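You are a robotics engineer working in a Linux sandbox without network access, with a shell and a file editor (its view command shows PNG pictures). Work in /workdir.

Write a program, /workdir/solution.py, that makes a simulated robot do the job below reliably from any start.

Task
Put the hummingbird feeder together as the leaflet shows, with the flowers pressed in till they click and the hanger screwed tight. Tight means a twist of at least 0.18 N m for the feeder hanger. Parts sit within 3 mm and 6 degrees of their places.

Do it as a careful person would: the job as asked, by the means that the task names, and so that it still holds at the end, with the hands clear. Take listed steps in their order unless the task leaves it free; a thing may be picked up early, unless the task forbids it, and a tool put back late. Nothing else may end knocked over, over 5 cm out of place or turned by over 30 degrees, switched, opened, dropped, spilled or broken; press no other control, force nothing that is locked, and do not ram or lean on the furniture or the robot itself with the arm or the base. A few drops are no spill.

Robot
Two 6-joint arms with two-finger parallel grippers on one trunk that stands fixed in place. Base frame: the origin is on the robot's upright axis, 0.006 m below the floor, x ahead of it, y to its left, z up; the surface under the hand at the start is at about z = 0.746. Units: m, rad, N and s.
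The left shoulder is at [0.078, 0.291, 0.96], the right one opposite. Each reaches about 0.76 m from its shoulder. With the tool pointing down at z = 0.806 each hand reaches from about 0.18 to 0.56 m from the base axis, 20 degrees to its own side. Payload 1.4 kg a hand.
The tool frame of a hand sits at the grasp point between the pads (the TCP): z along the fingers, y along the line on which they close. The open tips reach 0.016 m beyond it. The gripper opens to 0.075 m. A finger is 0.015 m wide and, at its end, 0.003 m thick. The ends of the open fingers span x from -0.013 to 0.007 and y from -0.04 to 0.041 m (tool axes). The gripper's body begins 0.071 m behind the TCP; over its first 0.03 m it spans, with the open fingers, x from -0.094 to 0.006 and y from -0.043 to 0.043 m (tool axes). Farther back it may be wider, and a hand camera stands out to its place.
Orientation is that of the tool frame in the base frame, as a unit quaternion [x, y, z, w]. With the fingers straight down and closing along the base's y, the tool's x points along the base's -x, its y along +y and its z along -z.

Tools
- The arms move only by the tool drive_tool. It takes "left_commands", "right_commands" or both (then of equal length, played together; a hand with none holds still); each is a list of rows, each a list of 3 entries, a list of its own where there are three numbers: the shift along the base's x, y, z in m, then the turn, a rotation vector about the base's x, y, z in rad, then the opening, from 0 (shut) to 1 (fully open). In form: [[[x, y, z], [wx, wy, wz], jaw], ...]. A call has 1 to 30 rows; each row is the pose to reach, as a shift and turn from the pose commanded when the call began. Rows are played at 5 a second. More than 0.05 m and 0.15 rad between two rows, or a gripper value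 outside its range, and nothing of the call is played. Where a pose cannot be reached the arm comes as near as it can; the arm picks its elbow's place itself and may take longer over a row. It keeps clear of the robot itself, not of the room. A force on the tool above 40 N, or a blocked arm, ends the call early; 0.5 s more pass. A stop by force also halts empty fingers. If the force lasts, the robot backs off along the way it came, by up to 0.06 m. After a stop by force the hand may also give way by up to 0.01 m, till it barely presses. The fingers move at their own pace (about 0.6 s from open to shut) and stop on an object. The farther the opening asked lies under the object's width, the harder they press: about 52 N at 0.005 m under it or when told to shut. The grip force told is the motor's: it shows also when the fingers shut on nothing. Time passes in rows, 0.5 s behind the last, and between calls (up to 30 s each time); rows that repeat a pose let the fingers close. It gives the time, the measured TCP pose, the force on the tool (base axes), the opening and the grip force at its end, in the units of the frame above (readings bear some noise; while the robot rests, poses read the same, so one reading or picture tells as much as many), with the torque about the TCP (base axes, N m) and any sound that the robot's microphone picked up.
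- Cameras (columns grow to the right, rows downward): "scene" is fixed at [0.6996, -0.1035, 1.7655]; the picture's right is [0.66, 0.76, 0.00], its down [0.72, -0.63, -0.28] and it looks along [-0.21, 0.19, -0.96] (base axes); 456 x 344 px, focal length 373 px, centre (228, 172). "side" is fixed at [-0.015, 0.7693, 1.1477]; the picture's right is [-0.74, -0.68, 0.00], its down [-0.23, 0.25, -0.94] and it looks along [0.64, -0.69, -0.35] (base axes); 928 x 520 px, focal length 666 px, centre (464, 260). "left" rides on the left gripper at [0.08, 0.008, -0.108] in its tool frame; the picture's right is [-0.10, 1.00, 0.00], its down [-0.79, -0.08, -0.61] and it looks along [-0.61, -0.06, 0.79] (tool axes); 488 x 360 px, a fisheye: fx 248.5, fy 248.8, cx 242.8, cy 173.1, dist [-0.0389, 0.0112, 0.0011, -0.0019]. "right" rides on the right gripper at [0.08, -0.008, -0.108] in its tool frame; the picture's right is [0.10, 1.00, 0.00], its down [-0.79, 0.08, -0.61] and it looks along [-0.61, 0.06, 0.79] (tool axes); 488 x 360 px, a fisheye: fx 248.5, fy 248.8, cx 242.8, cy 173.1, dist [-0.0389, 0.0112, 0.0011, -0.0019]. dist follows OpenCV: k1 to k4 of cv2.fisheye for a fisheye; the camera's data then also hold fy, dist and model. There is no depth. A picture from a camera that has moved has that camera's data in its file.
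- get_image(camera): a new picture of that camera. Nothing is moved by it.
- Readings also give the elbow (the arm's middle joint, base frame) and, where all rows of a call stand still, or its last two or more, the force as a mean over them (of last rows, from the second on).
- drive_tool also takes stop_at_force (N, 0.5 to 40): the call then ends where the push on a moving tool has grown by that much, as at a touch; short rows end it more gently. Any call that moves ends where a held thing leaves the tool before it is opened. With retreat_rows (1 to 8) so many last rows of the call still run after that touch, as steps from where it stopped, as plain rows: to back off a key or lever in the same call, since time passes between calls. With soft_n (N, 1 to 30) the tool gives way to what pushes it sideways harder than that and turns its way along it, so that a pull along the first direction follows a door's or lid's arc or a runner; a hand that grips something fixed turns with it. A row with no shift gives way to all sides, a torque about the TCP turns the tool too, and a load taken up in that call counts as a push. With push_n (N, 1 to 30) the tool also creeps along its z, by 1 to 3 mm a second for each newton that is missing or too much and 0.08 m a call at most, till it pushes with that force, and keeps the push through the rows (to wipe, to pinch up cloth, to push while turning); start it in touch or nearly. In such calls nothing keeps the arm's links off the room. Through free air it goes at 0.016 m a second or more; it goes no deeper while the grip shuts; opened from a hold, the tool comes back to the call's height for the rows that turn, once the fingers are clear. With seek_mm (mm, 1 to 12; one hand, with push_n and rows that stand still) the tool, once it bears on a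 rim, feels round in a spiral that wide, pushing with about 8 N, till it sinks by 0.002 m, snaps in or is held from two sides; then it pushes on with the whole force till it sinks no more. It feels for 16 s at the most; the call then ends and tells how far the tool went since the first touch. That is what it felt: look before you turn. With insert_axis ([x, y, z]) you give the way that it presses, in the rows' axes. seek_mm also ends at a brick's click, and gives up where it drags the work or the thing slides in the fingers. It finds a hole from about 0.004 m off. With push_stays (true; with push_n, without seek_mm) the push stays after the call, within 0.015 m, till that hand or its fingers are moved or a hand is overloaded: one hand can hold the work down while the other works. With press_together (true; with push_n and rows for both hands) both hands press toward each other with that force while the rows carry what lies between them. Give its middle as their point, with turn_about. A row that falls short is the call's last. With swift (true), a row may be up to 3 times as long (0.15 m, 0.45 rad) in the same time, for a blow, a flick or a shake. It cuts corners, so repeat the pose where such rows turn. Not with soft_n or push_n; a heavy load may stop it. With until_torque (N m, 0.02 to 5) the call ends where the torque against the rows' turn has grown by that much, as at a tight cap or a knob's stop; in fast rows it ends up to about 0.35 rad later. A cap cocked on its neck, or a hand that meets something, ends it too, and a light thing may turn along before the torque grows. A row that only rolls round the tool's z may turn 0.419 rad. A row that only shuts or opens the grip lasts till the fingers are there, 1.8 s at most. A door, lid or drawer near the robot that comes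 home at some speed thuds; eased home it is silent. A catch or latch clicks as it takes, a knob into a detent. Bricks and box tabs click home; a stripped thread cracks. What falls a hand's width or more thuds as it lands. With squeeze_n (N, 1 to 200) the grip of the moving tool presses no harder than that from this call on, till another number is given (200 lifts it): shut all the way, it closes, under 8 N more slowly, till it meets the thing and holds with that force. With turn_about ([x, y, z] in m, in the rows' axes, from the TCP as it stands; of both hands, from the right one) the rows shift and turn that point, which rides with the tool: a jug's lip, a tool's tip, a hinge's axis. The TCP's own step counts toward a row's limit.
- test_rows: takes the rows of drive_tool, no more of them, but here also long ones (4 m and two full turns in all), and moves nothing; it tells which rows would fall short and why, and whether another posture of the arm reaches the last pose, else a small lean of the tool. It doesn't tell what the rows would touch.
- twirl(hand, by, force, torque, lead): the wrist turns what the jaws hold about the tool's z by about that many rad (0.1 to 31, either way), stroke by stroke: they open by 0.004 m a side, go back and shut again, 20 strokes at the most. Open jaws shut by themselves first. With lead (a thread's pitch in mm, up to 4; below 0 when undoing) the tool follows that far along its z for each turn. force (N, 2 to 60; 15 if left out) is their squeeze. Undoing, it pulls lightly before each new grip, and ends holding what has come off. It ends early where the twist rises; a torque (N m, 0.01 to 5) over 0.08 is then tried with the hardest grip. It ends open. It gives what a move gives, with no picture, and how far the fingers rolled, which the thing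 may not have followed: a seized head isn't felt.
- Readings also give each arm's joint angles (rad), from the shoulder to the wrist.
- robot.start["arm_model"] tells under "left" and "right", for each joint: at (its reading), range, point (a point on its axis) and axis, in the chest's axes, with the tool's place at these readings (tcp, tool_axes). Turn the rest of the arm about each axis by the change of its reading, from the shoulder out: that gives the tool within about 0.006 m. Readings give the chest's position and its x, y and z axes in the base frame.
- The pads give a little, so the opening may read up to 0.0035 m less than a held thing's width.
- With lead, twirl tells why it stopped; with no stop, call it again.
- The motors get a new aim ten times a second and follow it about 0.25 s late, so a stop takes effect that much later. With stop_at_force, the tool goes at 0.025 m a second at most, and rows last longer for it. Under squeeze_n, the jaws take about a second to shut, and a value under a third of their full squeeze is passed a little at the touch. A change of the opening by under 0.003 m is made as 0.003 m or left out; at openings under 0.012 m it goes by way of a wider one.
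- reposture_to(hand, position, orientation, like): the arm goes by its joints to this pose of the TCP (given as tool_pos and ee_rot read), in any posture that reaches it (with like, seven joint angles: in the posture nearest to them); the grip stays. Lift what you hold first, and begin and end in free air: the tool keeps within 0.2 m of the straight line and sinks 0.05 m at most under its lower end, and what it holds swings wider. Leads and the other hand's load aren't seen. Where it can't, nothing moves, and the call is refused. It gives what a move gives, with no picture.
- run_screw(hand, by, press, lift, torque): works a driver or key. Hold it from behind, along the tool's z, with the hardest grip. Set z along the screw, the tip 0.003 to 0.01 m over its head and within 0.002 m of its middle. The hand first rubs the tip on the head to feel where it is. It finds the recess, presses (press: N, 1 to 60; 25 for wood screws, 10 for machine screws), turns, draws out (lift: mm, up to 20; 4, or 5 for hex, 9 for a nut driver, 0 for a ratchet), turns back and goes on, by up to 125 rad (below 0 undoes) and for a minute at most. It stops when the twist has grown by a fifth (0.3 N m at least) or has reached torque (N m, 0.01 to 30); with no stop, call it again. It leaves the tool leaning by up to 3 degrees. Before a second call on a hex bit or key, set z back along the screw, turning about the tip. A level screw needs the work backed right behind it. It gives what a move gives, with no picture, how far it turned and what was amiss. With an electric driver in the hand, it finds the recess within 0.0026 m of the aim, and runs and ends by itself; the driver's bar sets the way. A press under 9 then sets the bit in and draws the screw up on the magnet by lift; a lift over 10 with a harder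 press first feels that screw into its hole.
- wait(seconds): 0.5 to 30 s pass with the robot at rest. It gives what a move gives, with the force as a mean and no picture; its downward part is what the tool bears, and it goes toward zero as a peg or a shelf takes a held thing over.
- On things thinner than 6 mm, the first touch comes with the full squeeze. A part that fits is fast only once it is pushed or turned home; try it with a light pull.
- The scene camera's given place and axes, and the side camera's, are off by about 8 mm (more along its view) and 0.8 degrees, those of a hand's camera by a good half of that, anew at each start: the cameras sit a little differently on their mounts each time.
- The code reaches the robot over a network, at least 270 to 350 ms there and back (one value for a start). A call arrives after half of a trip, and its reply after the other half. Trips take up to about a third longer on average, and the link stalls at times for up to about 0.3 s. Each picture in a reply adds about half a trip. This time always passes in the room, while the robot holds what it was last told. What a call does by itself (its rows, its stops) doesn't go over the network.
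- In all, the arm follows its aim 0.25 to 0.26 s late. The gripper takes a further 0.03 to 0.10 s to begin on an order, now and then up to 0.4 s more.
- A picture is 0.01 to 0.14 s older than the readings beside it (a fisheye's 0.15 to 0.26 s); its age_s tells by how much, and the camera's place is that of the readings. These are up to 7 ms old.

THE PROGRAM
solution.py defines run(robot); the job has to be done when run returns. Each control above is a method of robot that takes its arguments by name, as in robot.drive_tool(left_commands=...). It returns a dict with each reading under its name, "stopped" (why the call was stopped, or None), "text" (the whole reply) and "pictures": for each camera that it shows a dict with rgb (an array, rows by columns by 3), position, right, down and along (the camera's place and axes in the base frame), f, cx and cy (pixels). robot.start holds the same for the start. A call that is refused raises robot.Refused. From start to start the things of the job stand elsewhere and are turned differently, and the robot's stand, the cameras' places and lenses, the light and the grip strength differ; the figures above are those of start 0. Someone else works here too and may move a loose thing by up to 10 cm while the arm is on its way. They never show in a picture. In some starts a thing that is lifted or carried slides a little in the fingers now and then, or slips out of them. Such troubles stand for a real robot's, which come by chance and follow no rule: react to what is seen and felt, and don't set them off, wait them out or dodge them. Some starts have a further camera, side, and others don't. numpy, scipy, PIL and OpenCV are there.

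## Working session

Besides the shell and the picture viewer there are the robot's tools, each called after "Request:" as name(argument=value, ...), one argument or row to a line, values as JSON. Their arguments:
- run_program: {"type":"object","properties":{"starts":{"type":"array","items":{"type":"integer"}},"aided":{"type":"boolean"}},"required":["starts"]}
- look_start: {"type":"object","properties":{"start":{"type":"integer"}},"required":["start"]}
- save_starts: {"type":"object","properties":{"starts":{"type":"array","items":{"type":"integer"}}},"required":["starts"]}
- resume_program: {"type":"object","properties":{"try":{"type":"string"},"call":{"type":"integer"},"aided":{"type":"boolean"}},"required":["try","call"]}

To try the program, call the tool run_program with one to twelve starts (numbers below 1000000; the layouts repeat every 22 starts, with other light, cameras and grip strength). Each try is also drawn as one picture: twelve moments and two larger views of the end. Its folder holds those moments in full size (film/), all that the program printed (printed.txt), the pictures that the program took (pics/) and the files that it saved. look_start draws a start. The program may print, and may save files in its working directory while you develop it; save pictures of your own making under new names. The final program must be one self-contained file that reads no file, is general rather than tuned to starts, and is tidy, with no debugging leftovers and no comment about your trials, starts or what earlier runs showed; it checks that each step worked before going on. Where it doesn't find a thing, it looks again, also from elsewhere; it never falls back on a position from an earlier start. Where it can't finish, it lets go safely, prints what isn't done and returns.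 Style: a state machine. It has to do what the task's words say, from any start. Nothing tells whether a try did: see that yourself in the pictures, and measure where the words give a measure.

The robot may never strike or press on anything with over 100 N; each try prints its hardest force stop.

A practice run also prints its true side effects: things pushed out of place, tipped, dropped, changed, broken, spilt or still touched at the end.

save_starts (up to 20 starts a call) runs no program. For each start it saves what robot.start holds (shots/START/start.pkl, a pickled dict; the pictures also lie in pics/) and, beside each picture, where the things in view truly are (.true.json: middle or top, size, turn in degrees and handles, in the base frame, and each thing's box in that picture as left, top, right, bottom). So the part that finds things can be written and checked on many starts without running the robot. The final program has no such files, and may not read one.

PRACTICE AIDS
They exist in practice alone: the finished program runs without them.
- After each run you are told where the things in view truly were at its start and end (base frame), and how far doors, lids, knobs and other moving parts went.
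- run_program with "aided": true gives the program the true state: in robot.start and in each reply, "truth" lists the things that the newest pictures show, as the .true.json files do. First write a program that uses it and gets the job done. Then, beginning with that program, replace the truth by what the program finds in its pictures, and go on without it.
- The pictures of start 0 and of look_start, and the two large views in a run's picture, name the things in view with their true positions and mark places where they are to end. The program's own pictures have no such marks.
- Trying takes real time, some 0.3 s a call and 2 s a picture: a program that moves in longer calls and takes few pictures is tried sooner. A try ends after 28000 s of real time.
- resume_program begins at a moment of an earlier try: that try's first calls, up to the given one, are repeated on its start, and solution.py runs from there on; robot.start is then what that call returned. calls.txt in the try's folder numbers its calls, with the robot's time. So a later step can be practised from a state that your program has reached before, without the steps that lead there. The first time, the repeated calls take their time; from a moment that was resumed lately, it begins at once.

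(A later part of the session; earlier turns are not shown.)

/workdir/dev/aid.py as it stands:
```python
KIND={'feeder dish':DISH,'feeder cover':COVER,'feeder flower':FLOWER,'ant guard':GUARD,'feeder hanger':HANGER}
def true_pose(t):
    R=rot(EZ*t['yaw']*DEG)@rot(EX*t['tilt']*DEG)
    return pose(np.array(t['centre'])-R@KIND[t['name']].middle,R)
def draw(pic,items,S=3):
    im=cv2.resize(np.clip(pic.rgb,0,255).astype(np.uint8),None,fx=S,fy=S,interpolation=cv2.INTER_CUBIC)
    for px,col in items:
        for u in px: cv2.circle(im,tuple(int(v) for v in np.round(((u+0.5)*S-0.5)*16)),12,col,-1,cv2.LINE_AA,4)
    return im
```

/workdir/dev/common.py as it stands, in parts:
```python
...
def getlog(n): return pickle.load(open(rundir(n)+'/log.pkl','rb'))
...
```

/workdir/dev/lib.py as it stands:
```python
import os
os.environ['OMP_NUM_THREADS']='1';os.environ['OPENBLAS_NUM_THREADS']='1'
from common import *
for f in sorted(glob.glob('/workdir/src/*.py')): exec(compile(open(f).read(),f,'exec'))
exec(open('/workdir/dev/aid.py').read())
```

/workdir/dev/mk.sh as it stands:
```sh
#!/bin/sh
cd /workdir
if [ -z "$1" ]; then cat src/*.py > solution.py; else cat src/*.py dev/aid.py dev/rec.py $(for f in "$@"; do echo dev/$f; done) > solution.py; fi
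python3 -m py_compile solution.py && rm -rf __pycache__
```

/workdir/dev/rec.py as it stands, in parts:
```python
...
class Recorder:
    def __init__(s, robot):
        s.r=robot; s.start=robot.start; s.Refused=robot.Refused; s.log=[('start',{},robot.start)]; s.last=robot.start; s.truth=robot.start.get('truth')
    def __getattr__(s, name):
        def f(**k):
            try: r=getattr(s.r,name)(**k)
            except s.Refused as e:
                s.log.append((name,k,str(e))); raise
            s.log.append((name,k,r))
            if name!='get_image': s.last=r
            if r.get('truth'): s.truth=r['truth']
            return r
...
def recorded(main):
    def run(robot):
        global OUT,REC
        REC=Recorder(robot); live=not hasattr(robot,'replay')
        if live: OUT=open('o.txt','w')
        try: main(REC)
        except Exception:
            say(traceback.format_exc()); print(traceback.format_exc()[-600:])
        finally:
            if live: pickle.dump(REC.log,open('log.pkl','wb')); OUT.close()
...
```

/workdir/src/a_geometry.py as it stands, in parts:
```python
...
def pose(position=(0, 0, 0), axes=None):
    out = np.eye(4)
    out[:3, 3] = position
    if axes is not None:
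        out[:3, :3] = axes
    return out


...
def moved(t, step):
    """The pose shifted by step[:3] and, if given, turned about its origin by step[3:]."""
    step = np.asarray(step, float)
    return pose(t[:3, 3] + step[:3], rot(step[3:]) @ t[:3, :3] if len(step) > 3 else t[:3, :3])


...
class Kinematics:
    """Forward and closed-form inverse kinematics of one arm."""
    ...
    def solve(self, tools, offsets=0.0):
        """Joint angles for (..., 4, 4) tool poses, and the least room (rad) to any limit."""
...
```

Request:
run_program(
  starts=[1,16,8],
  aided=true,
)

```text
start 1: the program ran to its end; ended at 51 s after 31 calls; force stops 0; side effects: none; picture: runs/006_start1/film.png
truly, at the start (base frame, m): feeder dish middle [0.477, 0.077, 0.772], turned -88.0 degrees; feeder cover middle [0.49, 0.303, 0.747], turned -60.0 degrees; ant guard middle [0.425, -0.314, 0.74], turned -163.0 degrees; feeder flower middle [0.697, -0.206, 0.743], turned -32.0 degrees; feeder flower middle [0.57, -0.054, 0.743], turned -128.0 degrees; feeder flower middle [0.645, -0.03, 0.743], turned 26.0 degrees; feeder flower middle [0.65, -0.097, 0.743], turned 143.0 degrees; feeder flower middle [0.384, -0.239, 0.743], turned -129.0 degrees; feeder hanger middle [0.405, -0.104, 0.741], turned -45.0 degrees
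truly, at the end (base frame, m): feeder dish middle [0.477, 0.077, 0.772], turned -88.0 degrees; feeder cover middle [0.49, 0.303, 0.747], turned -60.0 degrees; ant guard middle [0.425, -0.314, 0.74], turned -163.0 degrees; feeder flower middle [0.697, -0.206, 0.743], turned -32.0 degrees; feeder flower middle [0.57, -0.054, 0.743], turned -128.0 degrees; feeder flower middle [0.645, -0.03, 0.743], turned 26.0 degrees; feeder flower middle [0.65, -0.097, 0.743], turned 143.0 degrees; feeder flower middle [0.384, -0.239, 0.743], turned -129.0 degrees; feeder hanger middle [0.405, -0.104, 0.741], turned -45.0 degrees; leaflet middle [0.799, 0.133, 0.864], turned -78.0 degrees
3   see d:0.95/2/1.0 c:0.97/1/1.0
5 fingers 0.8406240385506856 [ 2.5  1.1 -2.1 -3.4 -4.3  0.8]
7 fingers 0.8538492651643071 [ 2.4  1.3 -2.  -3.1 -3.8  2.7]
9   see d:0.87/2/1.0 c:0.97/3/1.0
11   see d:0.85/3/0.9 c:0.95/5/1.0 a:0.87/1/0.4 h:0.53/0/1.0
13   see d:0.84/2/0.8 c:0.96/1/0.8 h:0.55/1/0.7
16 fingers 0.8493736602400415 [-1.6 -2.2  2.4  0.5  8.5  1.9]
18 fingers 0.843732092943166 [-2.  -2.1  2.4  1.5 11.4  2.4]
20   see d:0.86/1/1.0 c:0.88/4/0.6 a:0.89/2/1.0 h:0.87/1/0.6 f:0.58/3/1.0
22   see d:0.87/1/0.7 c:0.87/0/1.0 a:0.87/0/1.0 h:0.61/13/1.0 f:0.91/3/1.0 f:0.68/2/1.0
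24   see d:0.80/0/0.8 c:0.86/2/1.0 h:0.68/1/1.0
27   see d:0.77/3/0.9 c:0.97/5/0.3 a:0.77/1/1.0 h:0.61/2/1.0 f:0.61/0/1.0 f:0.64/0/1.0
29   see d:0.69/3/0.8 c:0.97/4/0.2 a:0.80/0/1.0 h:0.62/2/1.0 f:0.66/2/1.0 f:0.59/1/1.0
31   see d:0.65/1/0.8 c:0.98/2/0.2 a:0.80/0/1.0 h:0.67/2/1.0 f:0.56/1/1.0 f:0.64/1/1.0
31 Traceback (most recent call last):
  File "solution.py", line 1134, in run
    try: main(REC)
         ~~~~^^^^^
  File "solution.py", line 1208, in run
    s.pick(L,dish,L.kinematics.bearing(d),(15 if dist<.5 else 32)*DEG,lift=.02)
    ~~~~~~^^^^^^^^^^^^^^^^^^^^^^^^^^^^^^^^^^^^^^^^^^^^^^^^^^^^^^^^^^^^^^^^^^^^^
  File "solution.py", line 1188, in pick
    s.glide(a,G(),.005); s.settle(a,G()); s.look(a.name); say('before',s.true(part),st6(step_to(a.tool,G())))
                                                                       ~~~~~~^^^^^^
  File "solution.py", line 1172, in true
    c=[t for t in REC.truth if KIND[t['name']] is part.shape]
                               ~~~~^^^^^^^^^^^
KeyError: 'leaflet'

e "solution.py", line 1208, in run
    s.pick(L,dish,L.kinematics.bearing(d),(15 if dist<.5 else 32)*DEG,lift=.02)
    ~~~~~~^^^^^^^^^^^^^^^^^^^^^^^^^^^^^^^^^^^^^^^^^^^^^^^^^^^^^^^^^^^^^^^^^^^^^
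  File "solution.py", line 1188, in pick
    s.glide(a,G(),.005); s.settle(a,G()); s.look(a.name); say('before',s.true(part),st6(step_to(a.tool,G())))
                                                                       ~~~~~~^^^^^^
  File "solution.py", line 1172, in true
    c=[t for t in REC.truth if KIND[t['name']] is part.shape]
                               ~~~~^^^^^^^^^^^
KeyError: 'leaflet'

start 16: the program ran to its end; ended at 59 s after 35 calls; force stops 0; side effects: none; picture: runs/006_start16/film.png
truly, at the start (base frame, m): feeder dish middle [0.487, 0.082, 0.775], turned 23.0 degrees; feeder cover middle [0.515, 0.315, 0.75], turned 15.0 degrees; ant guard middle [0.581, -0.082, 0.743], turned 104.0 degrees; feeder flower middle [0.377, -0.167, 0.746], turned 53.0 degrees; feeder flower middle [0.459, -0.239, 0.743], turned -67.0 degrees; feeder flower middle [0.313, -0.227, 0.746], turned 6.0 degrees; feeder flower middle [0.68, -0.274, 0.746], turned 143.0 degrees; feeder flower middle [0.649, -0.06, 0.746], turned -1.0 degrees; feeder hanger middle [0.566, -0.24, 0.744], turned 31.0 degrees
truly, at the end (base frame, m): feeder dish middle [0.487, 0.082, 0.775], turned 23.0 degrees; feeder cover middle [0.515, 0.315, 0.75], turned 15.0 degrees; ant guard middle [0.581, -0.082, 0.743], turned 104.0 degrees; feeder flower middle [0.377, -0.167, 0.746], turned 53.0 degrees; feeder flower middle [0.459, -0.239, 0.743], turned -67.0 degrees; feeder flower middle [0.313, -0.227, 0.746], turned 6.0 degrees; feeder flower middle [0.68, -0.274, 0.746], turned 143.0 degrees; feeder flower middle [0.649, -0.06, 0.746], turned -1.0 degrees; feeder hanger middle [0.566, -0.24, 0.744], turned 31.0 degrees; leaflet middle [0.844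, 0.066, 0.867], turned -94.0 degrees
84010043 [-2.1  3.3  6.2  4.4  0.9 -4.7]
9   see d:0.84/1/1.0 c:0.97/6/1.0 a:0.75/2/1.0
11   see d:0.84/1/0.9 c:0.96/0/0.9 a:0.85/0/1.0
13   see d:0.81/0/0.9 c:0.96/1/0.7 a:0.83/2/1.0
16 fingers 0.8039736775869442 [ 4.3 -1.  -0.6 -4.8 -1.2  4.7]
18 fingers 0.8423523788612023 [ 4.4 -0.8 -0.8 -4.2 -0.6  6.4]
20   see d:0.87/3/1.0 c:0.90/5/0.6 a:0.83/7/0.3 f:0.88/0/1.0 f:0.71/2/1.0 f:0.59/4/1.0 h:0.70/1/1.0
22   see d:0.87/2/0.6 c:0.87/3/1.0 a:0.84/3/1.0 f:0.79/11/1.0 f:0.67/3/1.0 h:0.72/1/1.0
24   see d:0.82/7/0.7 c:0.85/4/1.0 a:0.92/1/1.0 f:0.87/1/1.0 f:0.67/1/0.8 h:0.79/3/0.7
27   see d:0.76/3/0.8 c:0.97/1/0.3 a:0.91/1/0.5 f:0.84/0/1.0 f:0.75/2/0.4 h:0.78/0/1.0 f:0.55/5/1.0
29   see d:0.69/4/0.8 c:0.95/2/0.2 a:0.83/0/0.3 f:0.77/3/1.0 f:0.68/2/0.4 h:0.77/0/1.0 f:0.47/3/1.0
31    nudge [0.9 1.  0.4] -> [0.4 1.5 1.3] [-0.1  0.1  0.2] [-1.4  0.8  0.8]
32    nudge [0.4 1.5 1.3] -> [-0.1 -0.8  0.6] [ 0.2 -0.2 -0.2] [-0.4  1.2 -0.4]
33    nudge [-0.1 -0.8  0.6] -> [-0.1 -1.3 -0.8] [-0.2 -0.1 -0.2] [-1.9  0.4 -0.6]
34    nudge [-0.1 -1.3 -0.8] -> [ 0.  -0.   0.9] [0.1 0.2 0. ] [ 0.9 -0.2 -0.5]
35   see d:0.64/1/0.8 f:0.72/0/0.9 f:0.66/1/0.3 h:0.82/2/1.0 f:0.47/4/1.0
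35 Traceback (most recent call last):
  File "solution.py", line 1134, in run
    try: main(REC)
         ~~~~^^^^^
  File "solution.py", line 1208, in run
    s.pick(L,dish,L.kinematics.bearing(d),(15 if dist<.5 else 32)*DEG,lift=.02)
    ~~~~~~^^^^^^^^^^^^^^^^^^^^^^^^^^^^^^^^^^^^^^^^^^^^^^^^^^^^^^^^^^^^^^^^^^^^^
  File "solution.py", line 1188, in pick
    s.glide(a,G(),.005); s.settle(a,G()); s.look(a.name); say('before',s.true(part),st6(step_to(a.tool,G())))
                                                                       ~~~~~~^^^^^^
  File "solution.py", line 1172, in true
    c=[t for t in REC.truth if KIND[t['name']] is part.shape]
                               ~~~~^^^^^^^^^^^
KeyError: 'leaflet'

e "solution.py", line 1208, in run
    s.pick(L,dish,L.kinematics.bearing(d),(15 if dist<.5 else 32)*DEG,lift=.02)
    ~~~~~~^^^^^^^^^^^^^^^^^^^^^^^^^^^^^^^^^^^^^^^^^^^^^^^^^^^^^^^^^^^^^^^^^^^^^
  File "solution.py", line 1188, in pick
    s.glide(a,G(),.005); s.settle(a,G()); s.look(a.name); say('before',s.true(part),st6(step_to(a.tool,G())))
                                                                       ~~~~~~^^^^^^
  File "solution.py", line 1172, in true
    c=[t for t in REC.truth if KIND[t['name']] is part.shape]
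                               ~~~~^^^^^^^^^^^
KeyError: 'leaflet'

start 8: the program ran to its end; ended at 61 s after 36 calls; force stops 0; side effects: none; picture: runs/006_start8/film.png
truly, at the start (base frame, m): feeder dish middle [0.469, -0.039, 0.772], turned 60.0 degrees; feeder cover middle [0.534, 0.217, 0.747], turned -106.0 degrees; ant guard middle [0.52, -0.228, 0.74], turned -26.0 degrees; feeder flower middle [0.452, -0.383, 0.743], turned -19.0 degrees; feeder flower middle [0.577, -0.358, 0.743], turned -104.0 degrees; feeder flower middle [0.603, -0.233, 0.743], turned 158.0 degrees; feeder flower middle [0.686, -0.284, 0.743], turned -123.0 degrees; feeder flower middle [0.692, -0.177, 0.743], turned -32.0 degrees; feeder hanger middle [0.554, -0.428, 0.741], turned 169.0 degrees
truly, at the end (base frame, m): feeder dish middle [0.469, -0.039, 0.772], turned 60.0 degrees; feeder cover middle [0.534, 0.217, 0.747], turned -106.0 degrees; ant guard middle [0.52, -0.228, 0.74], turned -26.0 degrees; feeder flower middle [0.452, -0.383, 0.743], turned -19.0 degrees; feeder flower middle [0.577, -0.358, 0.743], turned -104.0 degrees; feeder flower middle [0.603, -0.233, 0.743], turned 158.0 degrees; feeder flower middle [0.686, -0.284, 0.743], turned -123.0 degrees; feeder flower middle [0.692, -0.177, 0.743], turned -32.0 degrees; feeder hanger middle [0.554, -0.428, 0.741], turned 169.0 degrees; leaflet middle [0.869, 0.04, 0.865], turned -88.0 degrees
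3   see d:0.96/1/1.0 c:0.98/7/1.0 a:0.93/1/1.0
5 fingers 0.8307188981931717 [ 5.5  2.3 -0.2  1.2 -4.   0.3]
7 fingers 0.8121720521145512 [ 5.3  2.3 -0.3  1.1 -2.5  0.7]
9   see d:0.88/2/1.0 c:0.97/5/1.0 a:0.62/1/0.9
11   see d:0.88/0/0.8 c:0.95/1/0.9 a:0.62/1/1.0
13   see d:0.87/4/0.8 c:0.95/1/0.8 a:0.54/1/1.0
16 fingers 0.8632192757172386 [ 2.5 -0.4 -5.  -5.   0.8  1.5]
18 fingers 0.8238474258646102 [ 2.4 -0.6 -5.  -5.3  1.1  0.1]
20   see d:0.87/1/1.0 c:0.94/5/0.3 a:0.65/2/1.0
22   see d:0.88/5/0.8 c:0.85/1/1.0 a:0.72/1/1.0 f:0.79/3/1.0 h:0.65/1/1.0 f:0.74/2/1.0 f:0.75/2/1.0
24   see d:0.83/0/0.9 c:0.94/0/1.0 a:0.67/0/1.0
27   see d:0.74/6/0.7 a:0.63/0/1.0
29   see d:0.63/2/0.8 a:0.56/3/1.0
31    nudge [ 0.4  0.9 -0.5] -> [ 0.4 -0.2  1.9] [-0.5 -0.6  0.2] [-0.5  0.8 -0.8]
32    nudge [ 0.4 -0.2  1.9] -> [-0.1 -0.6  2.2] [-0.3  0.1 -0.3] [ 0.1 -0.1  0.7]
33    nudge [-0.1 -0.6  2.2] -> [ 1.3 -0.4  1.2] [ 0.  -0.4  0. ] [0.1 0.2 0.3]
34    nudge [ 1.3 -0.4  1.2] -> [-1.7  0.8 -2.2] [0.2 0.5 0.3] [-0.6  1.3 -1. ]
35    nudge [-1.7  0.8 -2.2] -> [-0.4 -0.3 -0.9] [-0.   0.1 -0.4] [-1.   1.2 -1.1]
36   see d:0.59/3/0.9 a:0.62/0/1.0 f:0.78/0/0.2
36 Traceback (most recent call last):
  File "solution.py", line 1134, in run
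    try: main(REC)
         ~~~~^^^^^
  File "solution.py", line 1208, in run
    s.pick(L,dish,L.kinematics.bearing(d),(15 if dist<.5 else 32)*DEG,lift=.02)
    ~~~~~~^^^^^^^^^^^^^^^^^^^^^^^^^^^^^^^^^^^^^^^^^^^^^^^^^^^^^^^^^^^^^^^^^^^^^
  File "solution.py", line 1188, in pick
    s.glide(a,G(),.005); s.settle(a,G()); s.look(a.name); say('before',s.true(part),st6(step_to(a.tool,G())))
                                                                       ~~~~~~^^^^^^
  File "solution.py", line 1172, in true
    c=[t for t in REC.truth if KIND[t['name']] is part.shape]
                               ~~~~^^^^^^^^^^^
KeyError: 'leaflet'

e "solution.py", line 1208, in run
    s.pick(L,dish,L.kinematics.bearing(d),(15 if dist<.5 else 32)*DEG,lift=.02)
    ~~~~~~^^^^^^^^^^^^^^^^^^^^^^^^^^^^^^^^^^^^^^^^^^^^^^^^^^^^^^^^^^^^^^^^^^^^^
  File "solution.py", line 1188, in pick
    s.glide(a,G(),.005); s.settle(a,G()); s.look(a.name); say('before',s.true(part),st6(step_to(a.tool,G())))
                                                                       ~~~~~~^^^^^^
  File "solution.py", line 1172, in true
    c=[t for t in REC.truth if KIND[t['name']] is part.shape]
                               ~~~~^^^^^^^^^^^
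KeyError: 'leaflet'
```

```bash
cd /workdir/dev && sed -i "s/            if r.get('truth'): s.truth=r\['truth'\]/            if r.get('truth'): s.truth=[t for t in r['truth'] if t['name'] in KIND]/; s/s.truth=robot.start.get('truth')/s.truth=[t for t in robot.start.get('truth',[]) if t['name'] in KIND]/" rec.py && sed -i "s/OUT=open('o.txt','w')/OUT=open('o.log','w')/; s/; print(traceback.format_exc()\[-600:\])/; print(traceback.format_exc()[-200:])/" rec.py && cat > fr.py <<'E'
from lib import *
import sys
L=getlog(sys.argv[1]); st=L[0][2]
h=sys.argv[2]
K=Kinematics(st,h)
def rd(r): return pose(r[h+'_tool_pos'],Rotation.from_quat(r[h+'_ee_rot']).as_matrix())
cmd=rd(st); q0=K.solve(cmd)[0]; c0=q0; p0=cmd[:3,3]
for n,(name,k,r) in enumerate(L):
    if name!='drive_tool' or h+'_commands' not in k: continue
    rows=k[h+'_commands'];a,b,_=rows[-1]; cmd=moved(cmd,np.r_[a,b]); c=K.solve(cmd)[0]; q=K.solve(rd(r))[0]; p=rd(r)[:3,3]
    if int(sys.argv[3])<=n<=int(sys.argv[4]):
      with np.printoptions(precision=1,formatter={'float':lambda v:'%5.1f'%v}): print(n,'%2d'%len(rows),'dc',(c-c0)*1e3,'dq',(q-q0)*1e3,'lag',(c-q)*1e3,'cmd',np.array(a)*1e3,'went',(p-p0)*1e3,r['stopped'] and 'STOP' or '')
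    q0,c0,p0=q,c,p
E
python3 fr.py 006_start8 left 26 40;python3 fr.py 006_start16 left 26 40; ls ../runs/006_start8; python3 -c "
from common import *
L=getlog('006_start8'); print(L[35][2]['text']); print(L[35][2].keys())"
```

```text
calls.txt
film
film.png
pics
printed.txt
solution.pyTraceback (most recent call last):
  File "/workdir/dev/fr.py", line 3, in <module>
    L=getlog(sys.argv[1]); st=L[0][2]
  File "/workdir/dev/common.py", line 17, in getlog
    def getlog(n): return pickle.load(open(rundir(n)+'/log.pkl','rb'))
                                      ~~~~^^^^^^^^^^^^^^^^^^^^^^^^^^^
FileNotFoundError: [Errno 2] No such file or directory: '/workdir/runs/006_start8/log.pkl'
Traceback (most recent call last):
  File "/workdir/dev/fr.py", line 3, in <module>
    L=getlog(sys.argv[1]); st=L[0][2]
  File "/workdir/dev/common.py", line 17, in getlog
    def getlog(n): return pickle.load(open(rundir(n)+'/log.pkl','rb'))
                                      ~~~~^^^^^^^^^^^^^^^^^^^^^^^^^^^
FileNotFoundError: [Errno 2] No such file or directory: '/workdir/runs/006_start16/log.pkl'
Traceback (most recent call last):
  File "<string>", line 3, in <module>
    L=getlog('006_start8'); print(L[35][2]['text']); print(L[35][2].keys())
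  File "/workdir/dev/common.py", line 17, in getlog
    def getlog(n): return pickle.load(open(rundir(n)+'/log.pkl','rb'))
                                      ~~~~^^^^^^^^^^^^^^^^^^^^^^^^^^^
FileNotFoundError: [Errno 2] No such file or directory: '/workdir/runs/006_start8/log.pkl'
```

```bash
cd /workdir/dev && sed -i "s/live=not hasattr(robot,'replay')/live=getattr(robot,'replay',None) is not True/; s/o.log/o.txt/" rec.py && ./mk.sh xlib.py x1.py
```

```text
(no output)
```

Request:
run_program(
  starts=[1,16,8],
  aided=true,
)

```text
start 1: the program ran to its end; ended at 294 s after 202 calls; force stops 0; side effects: none; picture: runs/007_start1/film.png
truly, at the start (base frame, m): feeder dish middle [0.477, 0.077, 0.772], turned -88.0 degrees; feeder cover middle [0.49, 0.303, 0.747], turned -60.0 degrees; ant guard middle [0.425, -0.314, 0.74], turned -163.0 degrees; feeder flower middle [0.697, -0.206, 0.743], turned -32.0 degrees; feeder flower middle [0.57, -0.054, 0.743], turned -128.0 degrees; feeder flower middle [0.645, -0.03, 0.743], turned 26.0 degrees; feeder flower middle [0.65, -0.097, 0.743], turned 143.0 degrees; feeder flower middle [0.384, -0.239, 0.743], turned -129.0 degrees; feeder hanger middle [0.405, -0.104, 0.741], turned -45.0 degrees
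truly, at the end (base frame, m): feeder dish middle [0.585, 0.058, 0.772], turned -3.0 degrees; feeder cover middle [0.585, 0.058, 0.77], turned 7.0 degrees; ant guard middle [0.425, -0.314, 0.74], turned -163.0 degrees; feeder flower middle [0.697, -0.206, 0.743], turned -32.0 degrees; feeder flower middle [0.51, 0.048, 0.753], turned -60.0 degrees; feeder flower middle [0.645, -0.03, 0.743], turned 26.0 degrees; feeder flower middle [0.351, 0.153, 0.741], turned 136.0 degrees; feeder flower middle [0.605, 0.017, 0.766], turned 22.0 degrees; feeder hanger middle [0.405, -0.104, 0.741], turned -45.0 degrees

start 16: the program ran to its end; ended at 330 s after 209 calls; force stops 1, the hardest at 41 N; side effects: none; picture: runs/007_start16/film.png
truly, at the start (base frame, m): feeder dish middle [0.487, 0.082, 0.775], turned 23.0 degrees; feeder cover middle [0.515, 0.315, 0.75], turned 15.0 degrees; ant guard middle [0.581, -0.082, 0.743], turned 104.0 degrees; feeder flower middle [0.377, -0.167, 0.746], turned 53.0 degrees; feeder flower middle [0.459, -0.239, 0.743], turned -67.0 degrees; feeder flower middle [0.313, -0.227, 0.746], turned 6.0 degrees; feeder flower middle [0.68, -0.274, 0.746], turned 143.0 degrees; feeder flower middle [0.649, -0.06, 0.746], turned -1.0 degrees; feeder hanger middle [0.566, -0.24, 0.744], turned 31.0 degrees
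truly, at the end (base frame, m): feeder dish middle [0.409, 0.041, 0.775], turned 64.0 degrees; feeder cover middle [0.409, 0.041, 0.773], turned 47.0 degrees; ant guard middle [0.581, -0.082, 0.743], turned 104.0 degrees; feeder flower middle [0.372, -0.168, 0.746], turned 68.0 degrees; feeder flower middle [0.459, -0.239, 0.743], turned -67.0 degrees; feeder flower middle [0.404, -0.004, 0.77], turned 128.0 degrees; feeder flower middle [0.334, 0.128, 0.746], turned 104.0 degrees; feeder flower middle [0.649, -0.06, 0.746], turned -1.0 degrees; feeder hanger middle [0.566, -0.24, 0.744], turned 31.0 degrees

start 8: the program ran to its end; ended at 340 s after 214 calls; force stops 0; side effects: none; picture: runs/007_start8/film.png
truly, at the start (base frame, m): feeder dish middle [0.469, -0.039, 0.772], turned 60.0 degrees; feeder cover middle [0.534, 0.217, 0.747], turned -106.0 degrees; ant guard middle [0.52, -0.228, 0.74], turned -26.0 degrees; feeder flower middle [0.452, -0.383, 0.743], turned -19.0 degrees; feeder flower middle [0.577, -0.358, 0.743], turned -104.0 degrees; feeder flower middle [0.603, -0.233, 0.743], turned 158.0 degrees; feeder flower middle [0.686, -0.284, 0.743], turned -123.0 degrees; feeder flower middle [0.692, -0.177, 0.743], turned -32.0 degrees; feeder hanger middle [0.554, -0.428, 0.741], turned 169.0 degrees
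truly, at the end (base frame, m): feeder dish middle [0.368, 0.089, 0.772], turned 85.0 degrees; feeder cover middle [0.367, 0.089, 0.77], turned -65.0 degrees; ant guard middle [0.52, -0.228, 0.74], turned -26.0 degrees; feeder flower middle [0.386, 0.048, 0.767], turned 104.0 degrees; feeder flower middle [0.291, 0.117, 0.753], turned -32.0 degrees; feeder flower middle [0.402, 0.08, 0.775], turned 163.0 degrees; feeder flower middle [0.686, -0.284, 0.743], turned -123.0 degrees; feeder flower middle [0.692, -0.177, 0.743], turned -32.0 degrees; feeder hanger middle [0.554, -0.428, 0.741], turned 169.0 degrees
```

```bash
cd /workdir; grep -v nudge runs/007_start1/o.txt | tail -n +12 | cut -c1-260
```

```text
27   see d:0.76/4/0.8 c:0.98/4/0.3 a:0.72/1/1.0 h:0.65/1/1.0 f:0.71/3/1.0 f:0.67/1/1.0
29   see d:0.66/6/0.8 c:0.97/7/0.2 a:0.78/3/1.0 h:0.69/1/1.0 f:0.69/1/1.0 f:0.57/0/1.0
31   see d:0.66/1/0.8 c:0.97/2/0.2 a:0.78/0/1.0 h:0.66/1/1.0 f:0.60/2/1.0 f:0.59/0/1.0
31 before dish true [477.  77. 772.] tilt 0 yaw -88.0 est-true [-0.1  0.3 -0.4] tilt 0.0 [ 0.4 -0.  -0.5] [ 0.2  0.2 -0.1]
32 gripped 9.9 60.1 {"left joints allow a turn about the tool's z of": [2.094, -2.094]}
34   see d:0.63/0/0.9 c:0.97/1/0.3 a:0.78/1/1.0 h:0.70/1/1.0 f:0.54/5/0.5 f:0.58/1/1.0
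34 lifted dish true [470.  80. 779.] tilt 2 yaw -88.0 est-true [0.8 1.3 0.1] tilt 2.2 [-0.1  0.2 -0.8] 9.9
36   see d:0.62/0/0.9 c:0.89/0/0.8 a:0.70/1/0.9 h:0.53/1/1.0
37 down [0.  0.2 0.2] [-0.3 -0.2  0.1] [-0.6 -0.7  0.6] {"left joints allow a turn about the tool's z of": [2.269, -2.094]}
38 released {"left joints allow a turn about the tool's z of": [2.269, -2.094]}
40   see d:0.74/1/0.9 c:0.90/0/0.8 a:0.79/1/0.9 h:0.60/1/1.0
40 put dish true [370. 120. 772.] tilt 0 yaw -87.0 est-true [ 0.1  0.1 -0.8] tilt 0.0
42   see d:0.72/4/0.3 c:0.84/9/1.0
44   see d:0.67/4/0.3 c:0.81/1/0.9
47   see c:0.70/24/0.8 d:0.65/5/0.3 f:0.57/3/0.9
47 before cover true [490. 303. 747.] tilt 0 yaw -60.0 est-true [ 0.4  0.4 -0.5] tilt 0.0 [0.1 1.  1.7] [ 0.1 -0.1  0.3]
48 gripped 30.9 60.1 {"left joints allow a turn about the tool's z of": [2.094, -2.094]}
50   see c:0.68/1/0.9 d:0.71/6/0.3
50 lifted cover true [487. 302. 773.] tilt 0 yaw -60.0 est-true [ 0.1  0.4 -0.5] tilt 0.2 [-0.6  0.4 -2.2] 30.9
52   see c:0.63/1/0.9 d:0.94/3/0.2 a:0.75/1/1.0 h:0.81/0/0.4
52 cover true [376. 119. 880.] tilt 0 yaw -90.0 est-true [-0.8  0.6 -0.9] tilt 0.4 dish true [370. 120. 772.] tilt 0 yaw -87.0 est-true [ 0.3  0.3 -0.8] tilt 0.0
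54   see d:0.69/13/0.3 c:0.63/0/0.9 a:0.75/4/0.9 h:0.58/1/0.9 f:0.54/1/0.5
55   see d:0.74/4/1.0 c:0.75/3/0.8 a:0.72/11/1.0 h:0.74/2/0.7 f:0.65/6/1.0 f:0.69/1/1.0 f:0.65/0/0.8 f:0.59/0/1.0 f:0.62/0/0.6
55 cover true [371. 121. 840.] tilt 0 yaw -90.0 est-true [ 0.1  1.  -1.2] tilt 0.6 dish true [370. 120. 772.] tilt 0 yaw -87.0 est-true [ 0.2  0.2 -0.5] tilt 0.0
61   see d:0.69/1/0.4 c:0.62/0/0.9 a:0.80/0/0.9 h:0.58/1/1.0 f:0.63/0/0.7
61 cover true [370. 120. 832.] tilt 1 yaw -90.0 est-true [-0.1  0.8 -1. ] tilt 0.3 dish true [370. 120. 772.] tilt 0 yaw -87.0 est-true [ 0.3  0.2 -0.5] tilt 0.0
63 76 [1.  1.1 0.3] [0.3 0.  0.4] [-0.4  0.2 -1.4] {"left joints allow a turn about the tool's z of": [2.094, -2.094]} cover true [371. 121. 824.] tilt 1 yaw -90.0 est-true [ 0.3  0.5 -1.2] tilt 0.3 dish true [370. 120. 772.] tilt 0 yaw -87.0 est-true [ 0.3  0
65 70 [ 0.3  0.8 -0. ] [ 0.  -0.4  0.1] [ 0.5 -0.5 -0.3] {"left joints allow a turn about the tool's z of": [2.094, -2.094]} cover true [371. 121. 817.] tilt 0 yaw -90.0 est-true [-0.3  0.1 -0.5] tilt 0.4 dish true [370. 120. 772.] tilt 0 yaw -87.0 est-true [ 
67 66 [-0.5  0.5 -0.3] [-0.1  0.   0.1] [-0.3  1.1 -0.8] {"left joints allow a turn about the tool's z of": [2.094, -2.094]} cover true [370. 120. 814.] tilt 0 yaw -90.0 est-true [-0.1  0.8 -1.8] tilt 0.1 dish true [370. 120. 772.] tilt 0 yaw -87.0 est-true [ 
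69 62 [-0.1  0.3 -0.5] [0.  0.1 0.1] [-0.2  0.9 -0.6] {"left joints allow a turn about the tool's z of": [2.094, -2.094]} cover true [370. 120. 809.] tilt 1 yaw -90.0 est-true [ 0.2  0.6 -1.1] tilt 0.1 dish true [370. 120. 772.] tilt 0 yaw -87.0 est-true [ 0.3
71 58 [0.2 0.1 0.9] [0.  0.1 0.1] [ 1.7  0.4 -0.9] {"left joints allow a turn about the tool's z of": [2.094, -2.094]} cover true [370. 120. 806.] tilt 1 yaw -90.0 est-true [ 0.4  0.4 -0.6] tilt 0.1 dish true [370. 120. 772.] tilt 0 yaw -87.0 est-true [ 0.3  0
73 54 [ 0.4 -0.   0.5] [0.  0.1 0.1] [-0.1  0.5  0.6] {"left joints allow a turn about the tool's z of": [2.094, -2.094]} cover true [371. 120. 802.] tilt 0 yaw -90.0 est-true [-0.3  0.2 -1. ] tilt 0.1 dish true [370. 120. 772.] tilt 0 yaw -87.0 est-true [ 0.3
75 48 [-0.3 -0.7 -0.6] [-0.1  0.   0. ] [-0.4  1.2 -0.9] {"left joints allow a turn about the tool's z of": [2.094, -2.094]} cover true [370. 119. 795.] tilt 0 yaw -90.0 est-true [ 0.   0.6 -1.1] tilt 0.1 dish true [370. 120. 772.] tilt 0 yaw -87.0 est-true [ 
77 38 [ 0.2 -0.9  0.6] [-0.1 -0.3 -0.2] [-0.4  0.  -0.4] {"left joints allow a turn about the tool's z of": [2.094, -2.094]} cover true [371. 119. 786.] tilt 0 yaw -90.0 est-true [-0.4  0.3 -0.9] tilt 0.4 dish true [370. 119. 772.] tilt 0 yaw -87.0 est-true [ 
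79 28 [-0.3 -0.2 -0.3] [-0.1 -0.1 -0.3] [-0.5  0.7  0.3] {"left joints allow a turn about the tool's z of": [2.094, -2.094]} cover true [370. 119. 776.] tilt 0 yaw -90.0 est-true [ 0.   1.  -1.8] tilt 0.1 dish true [370. 119. 772.] tilt 0 yaw -87.0 est-true [ 
81 22 [ 0.3 -1.   0.9] [-0.1  0.  -0.2] [-0.1  0.3 -0.5] {"left joints allow a turn about the tool's z of": [2.094, -2.094]} cover true [371. 119. 771.] tilt 0 yaw -90.0 est-true [-0.4  0.2 -1.6] tilt 0.1 dish true [370. 119. 772.] tilt 0 yaw -87.0 est-true [ 
83 19 [ 0.9 -1.3  3.1] [-0.1 -0.1 -0. ] [0.  0.5 1.3] {"left joints allow a turn about the tool's z of": [2.094, -2.094]} cover true [371. 118. 770.] tilt 0 yaw -90.0 est-true [ 0.2  0.9 -1.4] tilt 0.1 dish true [371. 119. 772.] tilt 0 yaw -87.0 est-true [-0.7
84 released {"left joints allow a turn about the tool's z of": [2.094, -2.094]}
86   see d:0.70/4/0.8 c:0.84/1/0.9 a:0.77/1/0.8 h:0.57/2/1.0 f:0.59/0/1.0
86 cover true [371. 118. 770.] tilt 0 yaw -90.0 est-true [ 0.4  0.4 -0.9] tilt 0.1 dish true [371. 119. 772.] tilt 0 yaw -87.0 est-true [ 0.2  0.  -0.6] tilt 0.0 [ 0.2 -0.6 22.7]
89   see d:0.77/2/0.5 c:0.86/4/0.5 a:0.88/1/1.0 f:0.80/12/1.0 h:0.76/2/1.0
91   see d:0.75/13/0.5 c:0.89/1/0.4 a:0.83/3/1.0 f:0.67/9/1.0 h:0.76/3/1.0
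94   see d:0.74/7/0.4 c:0.94/1/0.4 a:0.81/0/1.0 f:0.63/3/1.0 h:0.76/1/1.0
94 before flower true [ 384. -239.  743.] tilt 0 yaw -129.0 est-true [-0.6 -0.6 -0.4] tilt 0.0 [-0.6  0.7 -0. ] [-0.   0.   0.4]
95 gripped 21.6 59.5 {"right joints allow a turn about the tool's z of": [2.094, -2.094]}
97   see d:0.76/2/0.4 c:0.90/1/0.4 a:0.85/1/1.0 f:0.55/5/1.0 h:0.78/4/1.0
97 lifted flower true [ 383. -240.  770.] tilt 1 yaw -129.0 est-true [-1.8 -0.1 -0.4] tilt 0.6 [ 0.5 -0.1 -0.6] 21.6
99   see d:0.71/6/0.7 c:0.80/2/1.0 f:0.41/2/1.0 f:0.82/2/1.0 f:0.76/0/1.0 f:0.65/1/1.0
101   see f:0.52/21/0.5 h:0.61/33/1.0 f:0.62/33/1.0 f:0.64/32/1.0
103   see f:0.62/17/0.5 h:0.64/24/1.0 f:0.60/2/1.0 f:0.56/0/1.0
105   see f:0.60/15/0.5 h:0.64/3/1.0 f:0.73/2/1.0 f:0.62/1/1.0
109   see d:0.67/1/0.8 c:0.78/1/0.8 f:0.54/8/1.0
111   see d:0.64/1/0.7 c:0.77/2/0.8 f:0.47/9/1.0
117   see d:0.63/3/0.7 c:0.78/1/0.7 f:0.50/7/1.0
122 flower true [327. 104. 776.] tilt 4 yaw -81.0 est-true [ 0.  -0.3 -0.4] tilt 0.1 cover true [371. 118. 770.] tilt 0 yaw -90.0 est-true [-0.   0.2 -0.3] tilt 0.2
124 -3 [-0.8 -0.5 -1.5] [0.1 0.  0.2] [-1.2  0.4  0. ] {"right joints allow a turn about the tool's z of": [2.094, -2.094]} flower true [327. 105. 776.] tilt 4 yaw -81.0 est-true [ 0.3 -1.  -0.9] tilt 0.1
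126 -8 [-0.3  0.3 -8. ] [-0.3  0.2  0.1] [0.9 2.3 0.1] {"right joints allow a turn about the tool's z of": [2.094, -2.094]} flower true [328. 105. 769.] tilt 4 yaw -81.0 est-true [-0.2 -0.3 -0.4] tilt 0.4
127 push 5 169.0 [  1.5   2.4 -10. ] [ 0.2 -0.1  0.1] [-0.79 -0.91  2.52] {"right joints allow a turn about the tool's z of": [2.094, -2.094]}
128 push 10 171.0 [  3.9   7.7 -11.6] [ 1.3 -0.8  0.3] [-1.21 -1.69  6.11] {"right joints allow a turn about the tool's z of": [2.094, -2.094], 'heard': 'snap'}
129 push 15 173.0 [  7.7  12.6 -13.3] [ 2.6 -1.8 -0.1] [-2.36 -2.84 11.54] {"right joints allow a turn about the tool's z of": [2.094, -2.094]}
130 push 20 175.0 [ 16.2  25.7 -14.5] [ 5.5 -3.7  0.1] [-2.6  -3.83 14.32] {"right joints allow a turn about the tool's z of": [2.094, -2.094]}
131 push 28 177.0 [ 31.9  47.6 -16.3] [10.5 -6.9  0. ] [-3.14 -4.38 17.62] {"right joints allow a turn about the tool's z of": [2.094, -2.094]}
132 flower true [362. 155. 766.] tilt 1 yaw -79.0 est-true [ 0.2  0.2 -5. ] tilt 12.5 cover true [405. 167. 770.] tilt 0 yaw -93.0 est-true [-34.  -48.8  -0.3] tilt 0.2
133 released {"right joints allow a turn about the tool's z of": [2.094, -2.094]}
135   see d:0.01/0/0.6 c:0.14/9/0.8 f:0.76/15/0.7
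135 flower true [355. 134. 766.] tilt 0 yaw -75.0 est-true [  8.4  17.2 -10. ] tilt 8.9 [ 61.6   2.  -20.7]
138   see d:0.10/4/0.3 f:0.72/9/0.9 f:0.63/4/0.5 f:0.63/0/1.0 f:0.62/1/1.0
140   see f:0.65/3/1.0 f:0.58/1/1.0 f:0.63/1/1.0 f:0.64/1/1.0
147   see f:0.52/1/1.0 f:0.63/1/1.0 f:0.58/0/0.9 f:0.64/1/1.0
147 before flower true [570. -54. 743.] tilt 0 yaw -128.0 est-true [-0.5 -0.2 -0.3] tilt 0.0 [-0.1  0.   0.8] [ 0.  -0.   0.1]
148 gripped 22.2 60.4 {"right joints allow a turn about the tool's z of": [2.094, -2.094]}
150   see f:0.44/3/1.0 f:0.66/0/1.0 f:0.72/1/0.2 f:0.64/1/1.0
150 lifted flower true [568. -54. 770.] tilt 0 yaw -128.0 est-true [-0.  -0.8  0.5] tilt 0.5 [ 0.6  0.7 -1. ] 22.2
152   see d:0.10/4/0.8 c:0.04/1/0.9 f:0.49/0/1.0 f:0.00/0/0.4 f:0.54/1/1.0
154   see d:0.12/5/0.7 c:0.03/2/0.7 f:0.50/3/1.0 f:0.00/0/0.4 f:0.56/1/1.0
160   see d:0.10/4/0.7 c:0.04/4/0.7 f:0.47/0/1.0 f:0.00/0/0.4 f:0.58/1/1.0
162 flower true [371.  70. 779.] tilt 0 yaw -103.0 est-true [ 0.5  0.8 -0.1] tilt 0.1 cover true [455.  53. 770.] tilt 0 yaw -20.0 est-true [-83.5  62.9  -0.2] tilt 0.2
164 -3 [ 0.3 -0.8 -3.7] [-0.1  0.1 -0. ] [-0.4  0.3  0.8] {"right joints allow a turn about the tool's z of": [2.094, -2.094]} flower true [371.  69. 773.] tilt 0 yaw -103.0 est-true [ 0.5  1.1 -0. ] tilt 0.1
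166 -8 [ 0.4 -1.  -7.9] [-0.2  0.1  0. ] [-0.1 -0.2  0.6] {"right joints allow a turn about the tool's z of": [2.094, -2.094]} flower true [371.  69. 769.] tilt 0 yaw -103.0 est-true [ 0.6  0.8 -0.2] tilt 0.2
167 seek 228.7 [ 30.2  38.4 -33.5] [  6.2 -15.5  -1.2] [-1.09 -0.6   7.35] {"right joints allow a turn about the tool's z of": [2.094, -2.094], 'the right tool went since the first touch': [0.0213, 0.0287, -0.0133]}
168 flower true [407. 110. 748.] tilt 21 yaw -105.0 est-true [-1.8  0.6 -2.7] tilt 16.7 cover true [468.  65. 785.] tilt 17 yaw -43.0 est-true [-96.5  50.9 -15.2] tilt 0.2
169 released {"right joints allow a turn about the tool's z of": [2.094, -2.094]}
171   see d:0.06/4/0.9 c:0.18/33/0.5 f:0.53/0/1.0
171 flower true [397.  90. 752.] tilt 22 yaw -101.0 est-true [ 8.2 20.6 -6.7] tilt 16.7 [ 54.9  -5.6 -31.1]
173   see f:0.72/12/1.0 f:0.72/1/1.0 f:0.71/4/1.0
175   see f:0.66/6/1.0 f:0.69/1/1.0 f:0.67/4/1.0
177   see f:0.47/1/1.0 f:0.62/1/1.0 f:0.63/4/1.0
177 before flower true [650. -97. 743.] tilt 0 yaw 143.0 est-true [-0.2 -0.4 -0.3] tilt 0.0 [-0.1 -0.7  0.2] [-0.2 -0.3 -0.1]
178 gripped 21.9 59.7 {"right joints allow a turn about the tool's z of": [2.094, -2.094]}
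180   see f:0.42/6/1.0 f:0.63/2/1.0 f:0.66/2/1.0
180 lifted flower true [645. -96. 760.] tilt 1 yaw 143.0 est-true [-0.2 -2.6 -0. ] tilt 1.2 [ 2.5  0.8 -0.6] 21.9
182   see d:0.00/0/0.4 c:0.00/0/0.8 f:0.45/6/1.0 f:0.00/0/0.5
184   see d:0.00/0/0.5 c:0.00/0/0.8 f:0.44/7/1.0 f:0.00/0/0.5
186   see d:0.00/0/0.6 c:0.01/0/0.8 f:0.45/2/1.0 f:0.00/0/0.4
191 flower true [344. 153. 778.] tilt 1 yaw -177.0 est-true [ 1.8 -0.3  0.3] tilt 0.3 cover true [585.  58. 770.] tilt 0 yaw 7.0 est-true [-213.2   57.8   -0.2] tilt 0.3
193 -3 [1.1 2.7 3. ] [ 0.7 -0.3  0.2] [0.6 0.8 0.5] {"right joints allow a turn about the tool's z of": [2.094, -2.094]} flower true [347. 155. 780.] tilt 1 yaw -178.0 est-true [ 1.8  0.3 -0.1] tilt 0.8
195 -8 [ 0.4  1.4 -6. ] [ 0.4  0.1 -0. ] [0.5 0.7 0. ] {"right joints allow a turn about the tool's z of": [2.094, -2.094]} flower true [346. 154. 771.] tilt 1 yaw -178.0 est-true [ 2.  -0.  -0.1] tilt 0.5
196 seek 283.7 [  3.    7.7 -37.3] [10.9 -7.   0. ] [-0.48 -0.44  6.72] {"right joints allow a turn about the tool's z of": [2.094, -1.745], 'the right tool went since the first touch': [-0.0002, -0.0004, -0.0009]}
197 flower true [353. 163. 743.] tilt 12 yaw -178.0 est-true [-0.6 -0.1 -2.1] tilt 13.0 cover true [585.  58. 770.] tilt 0 yaw 7.0 est-true [-213.2   57.8   -0.2] tilt 0.3
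198 released {"right joints allow a turn about the tool's z of": [2.094, -1.745]}
200   see d:0.00/0/0.8 c:0.12/10/0.5 f:0.33/25/0.3
200 flower true [351. 153. 741.] tilt 72 yaw 136.0 est-true [ 1.4  9.9 -0.1] tilt 13.0 [ 14.9   0.9 -35.7]
```

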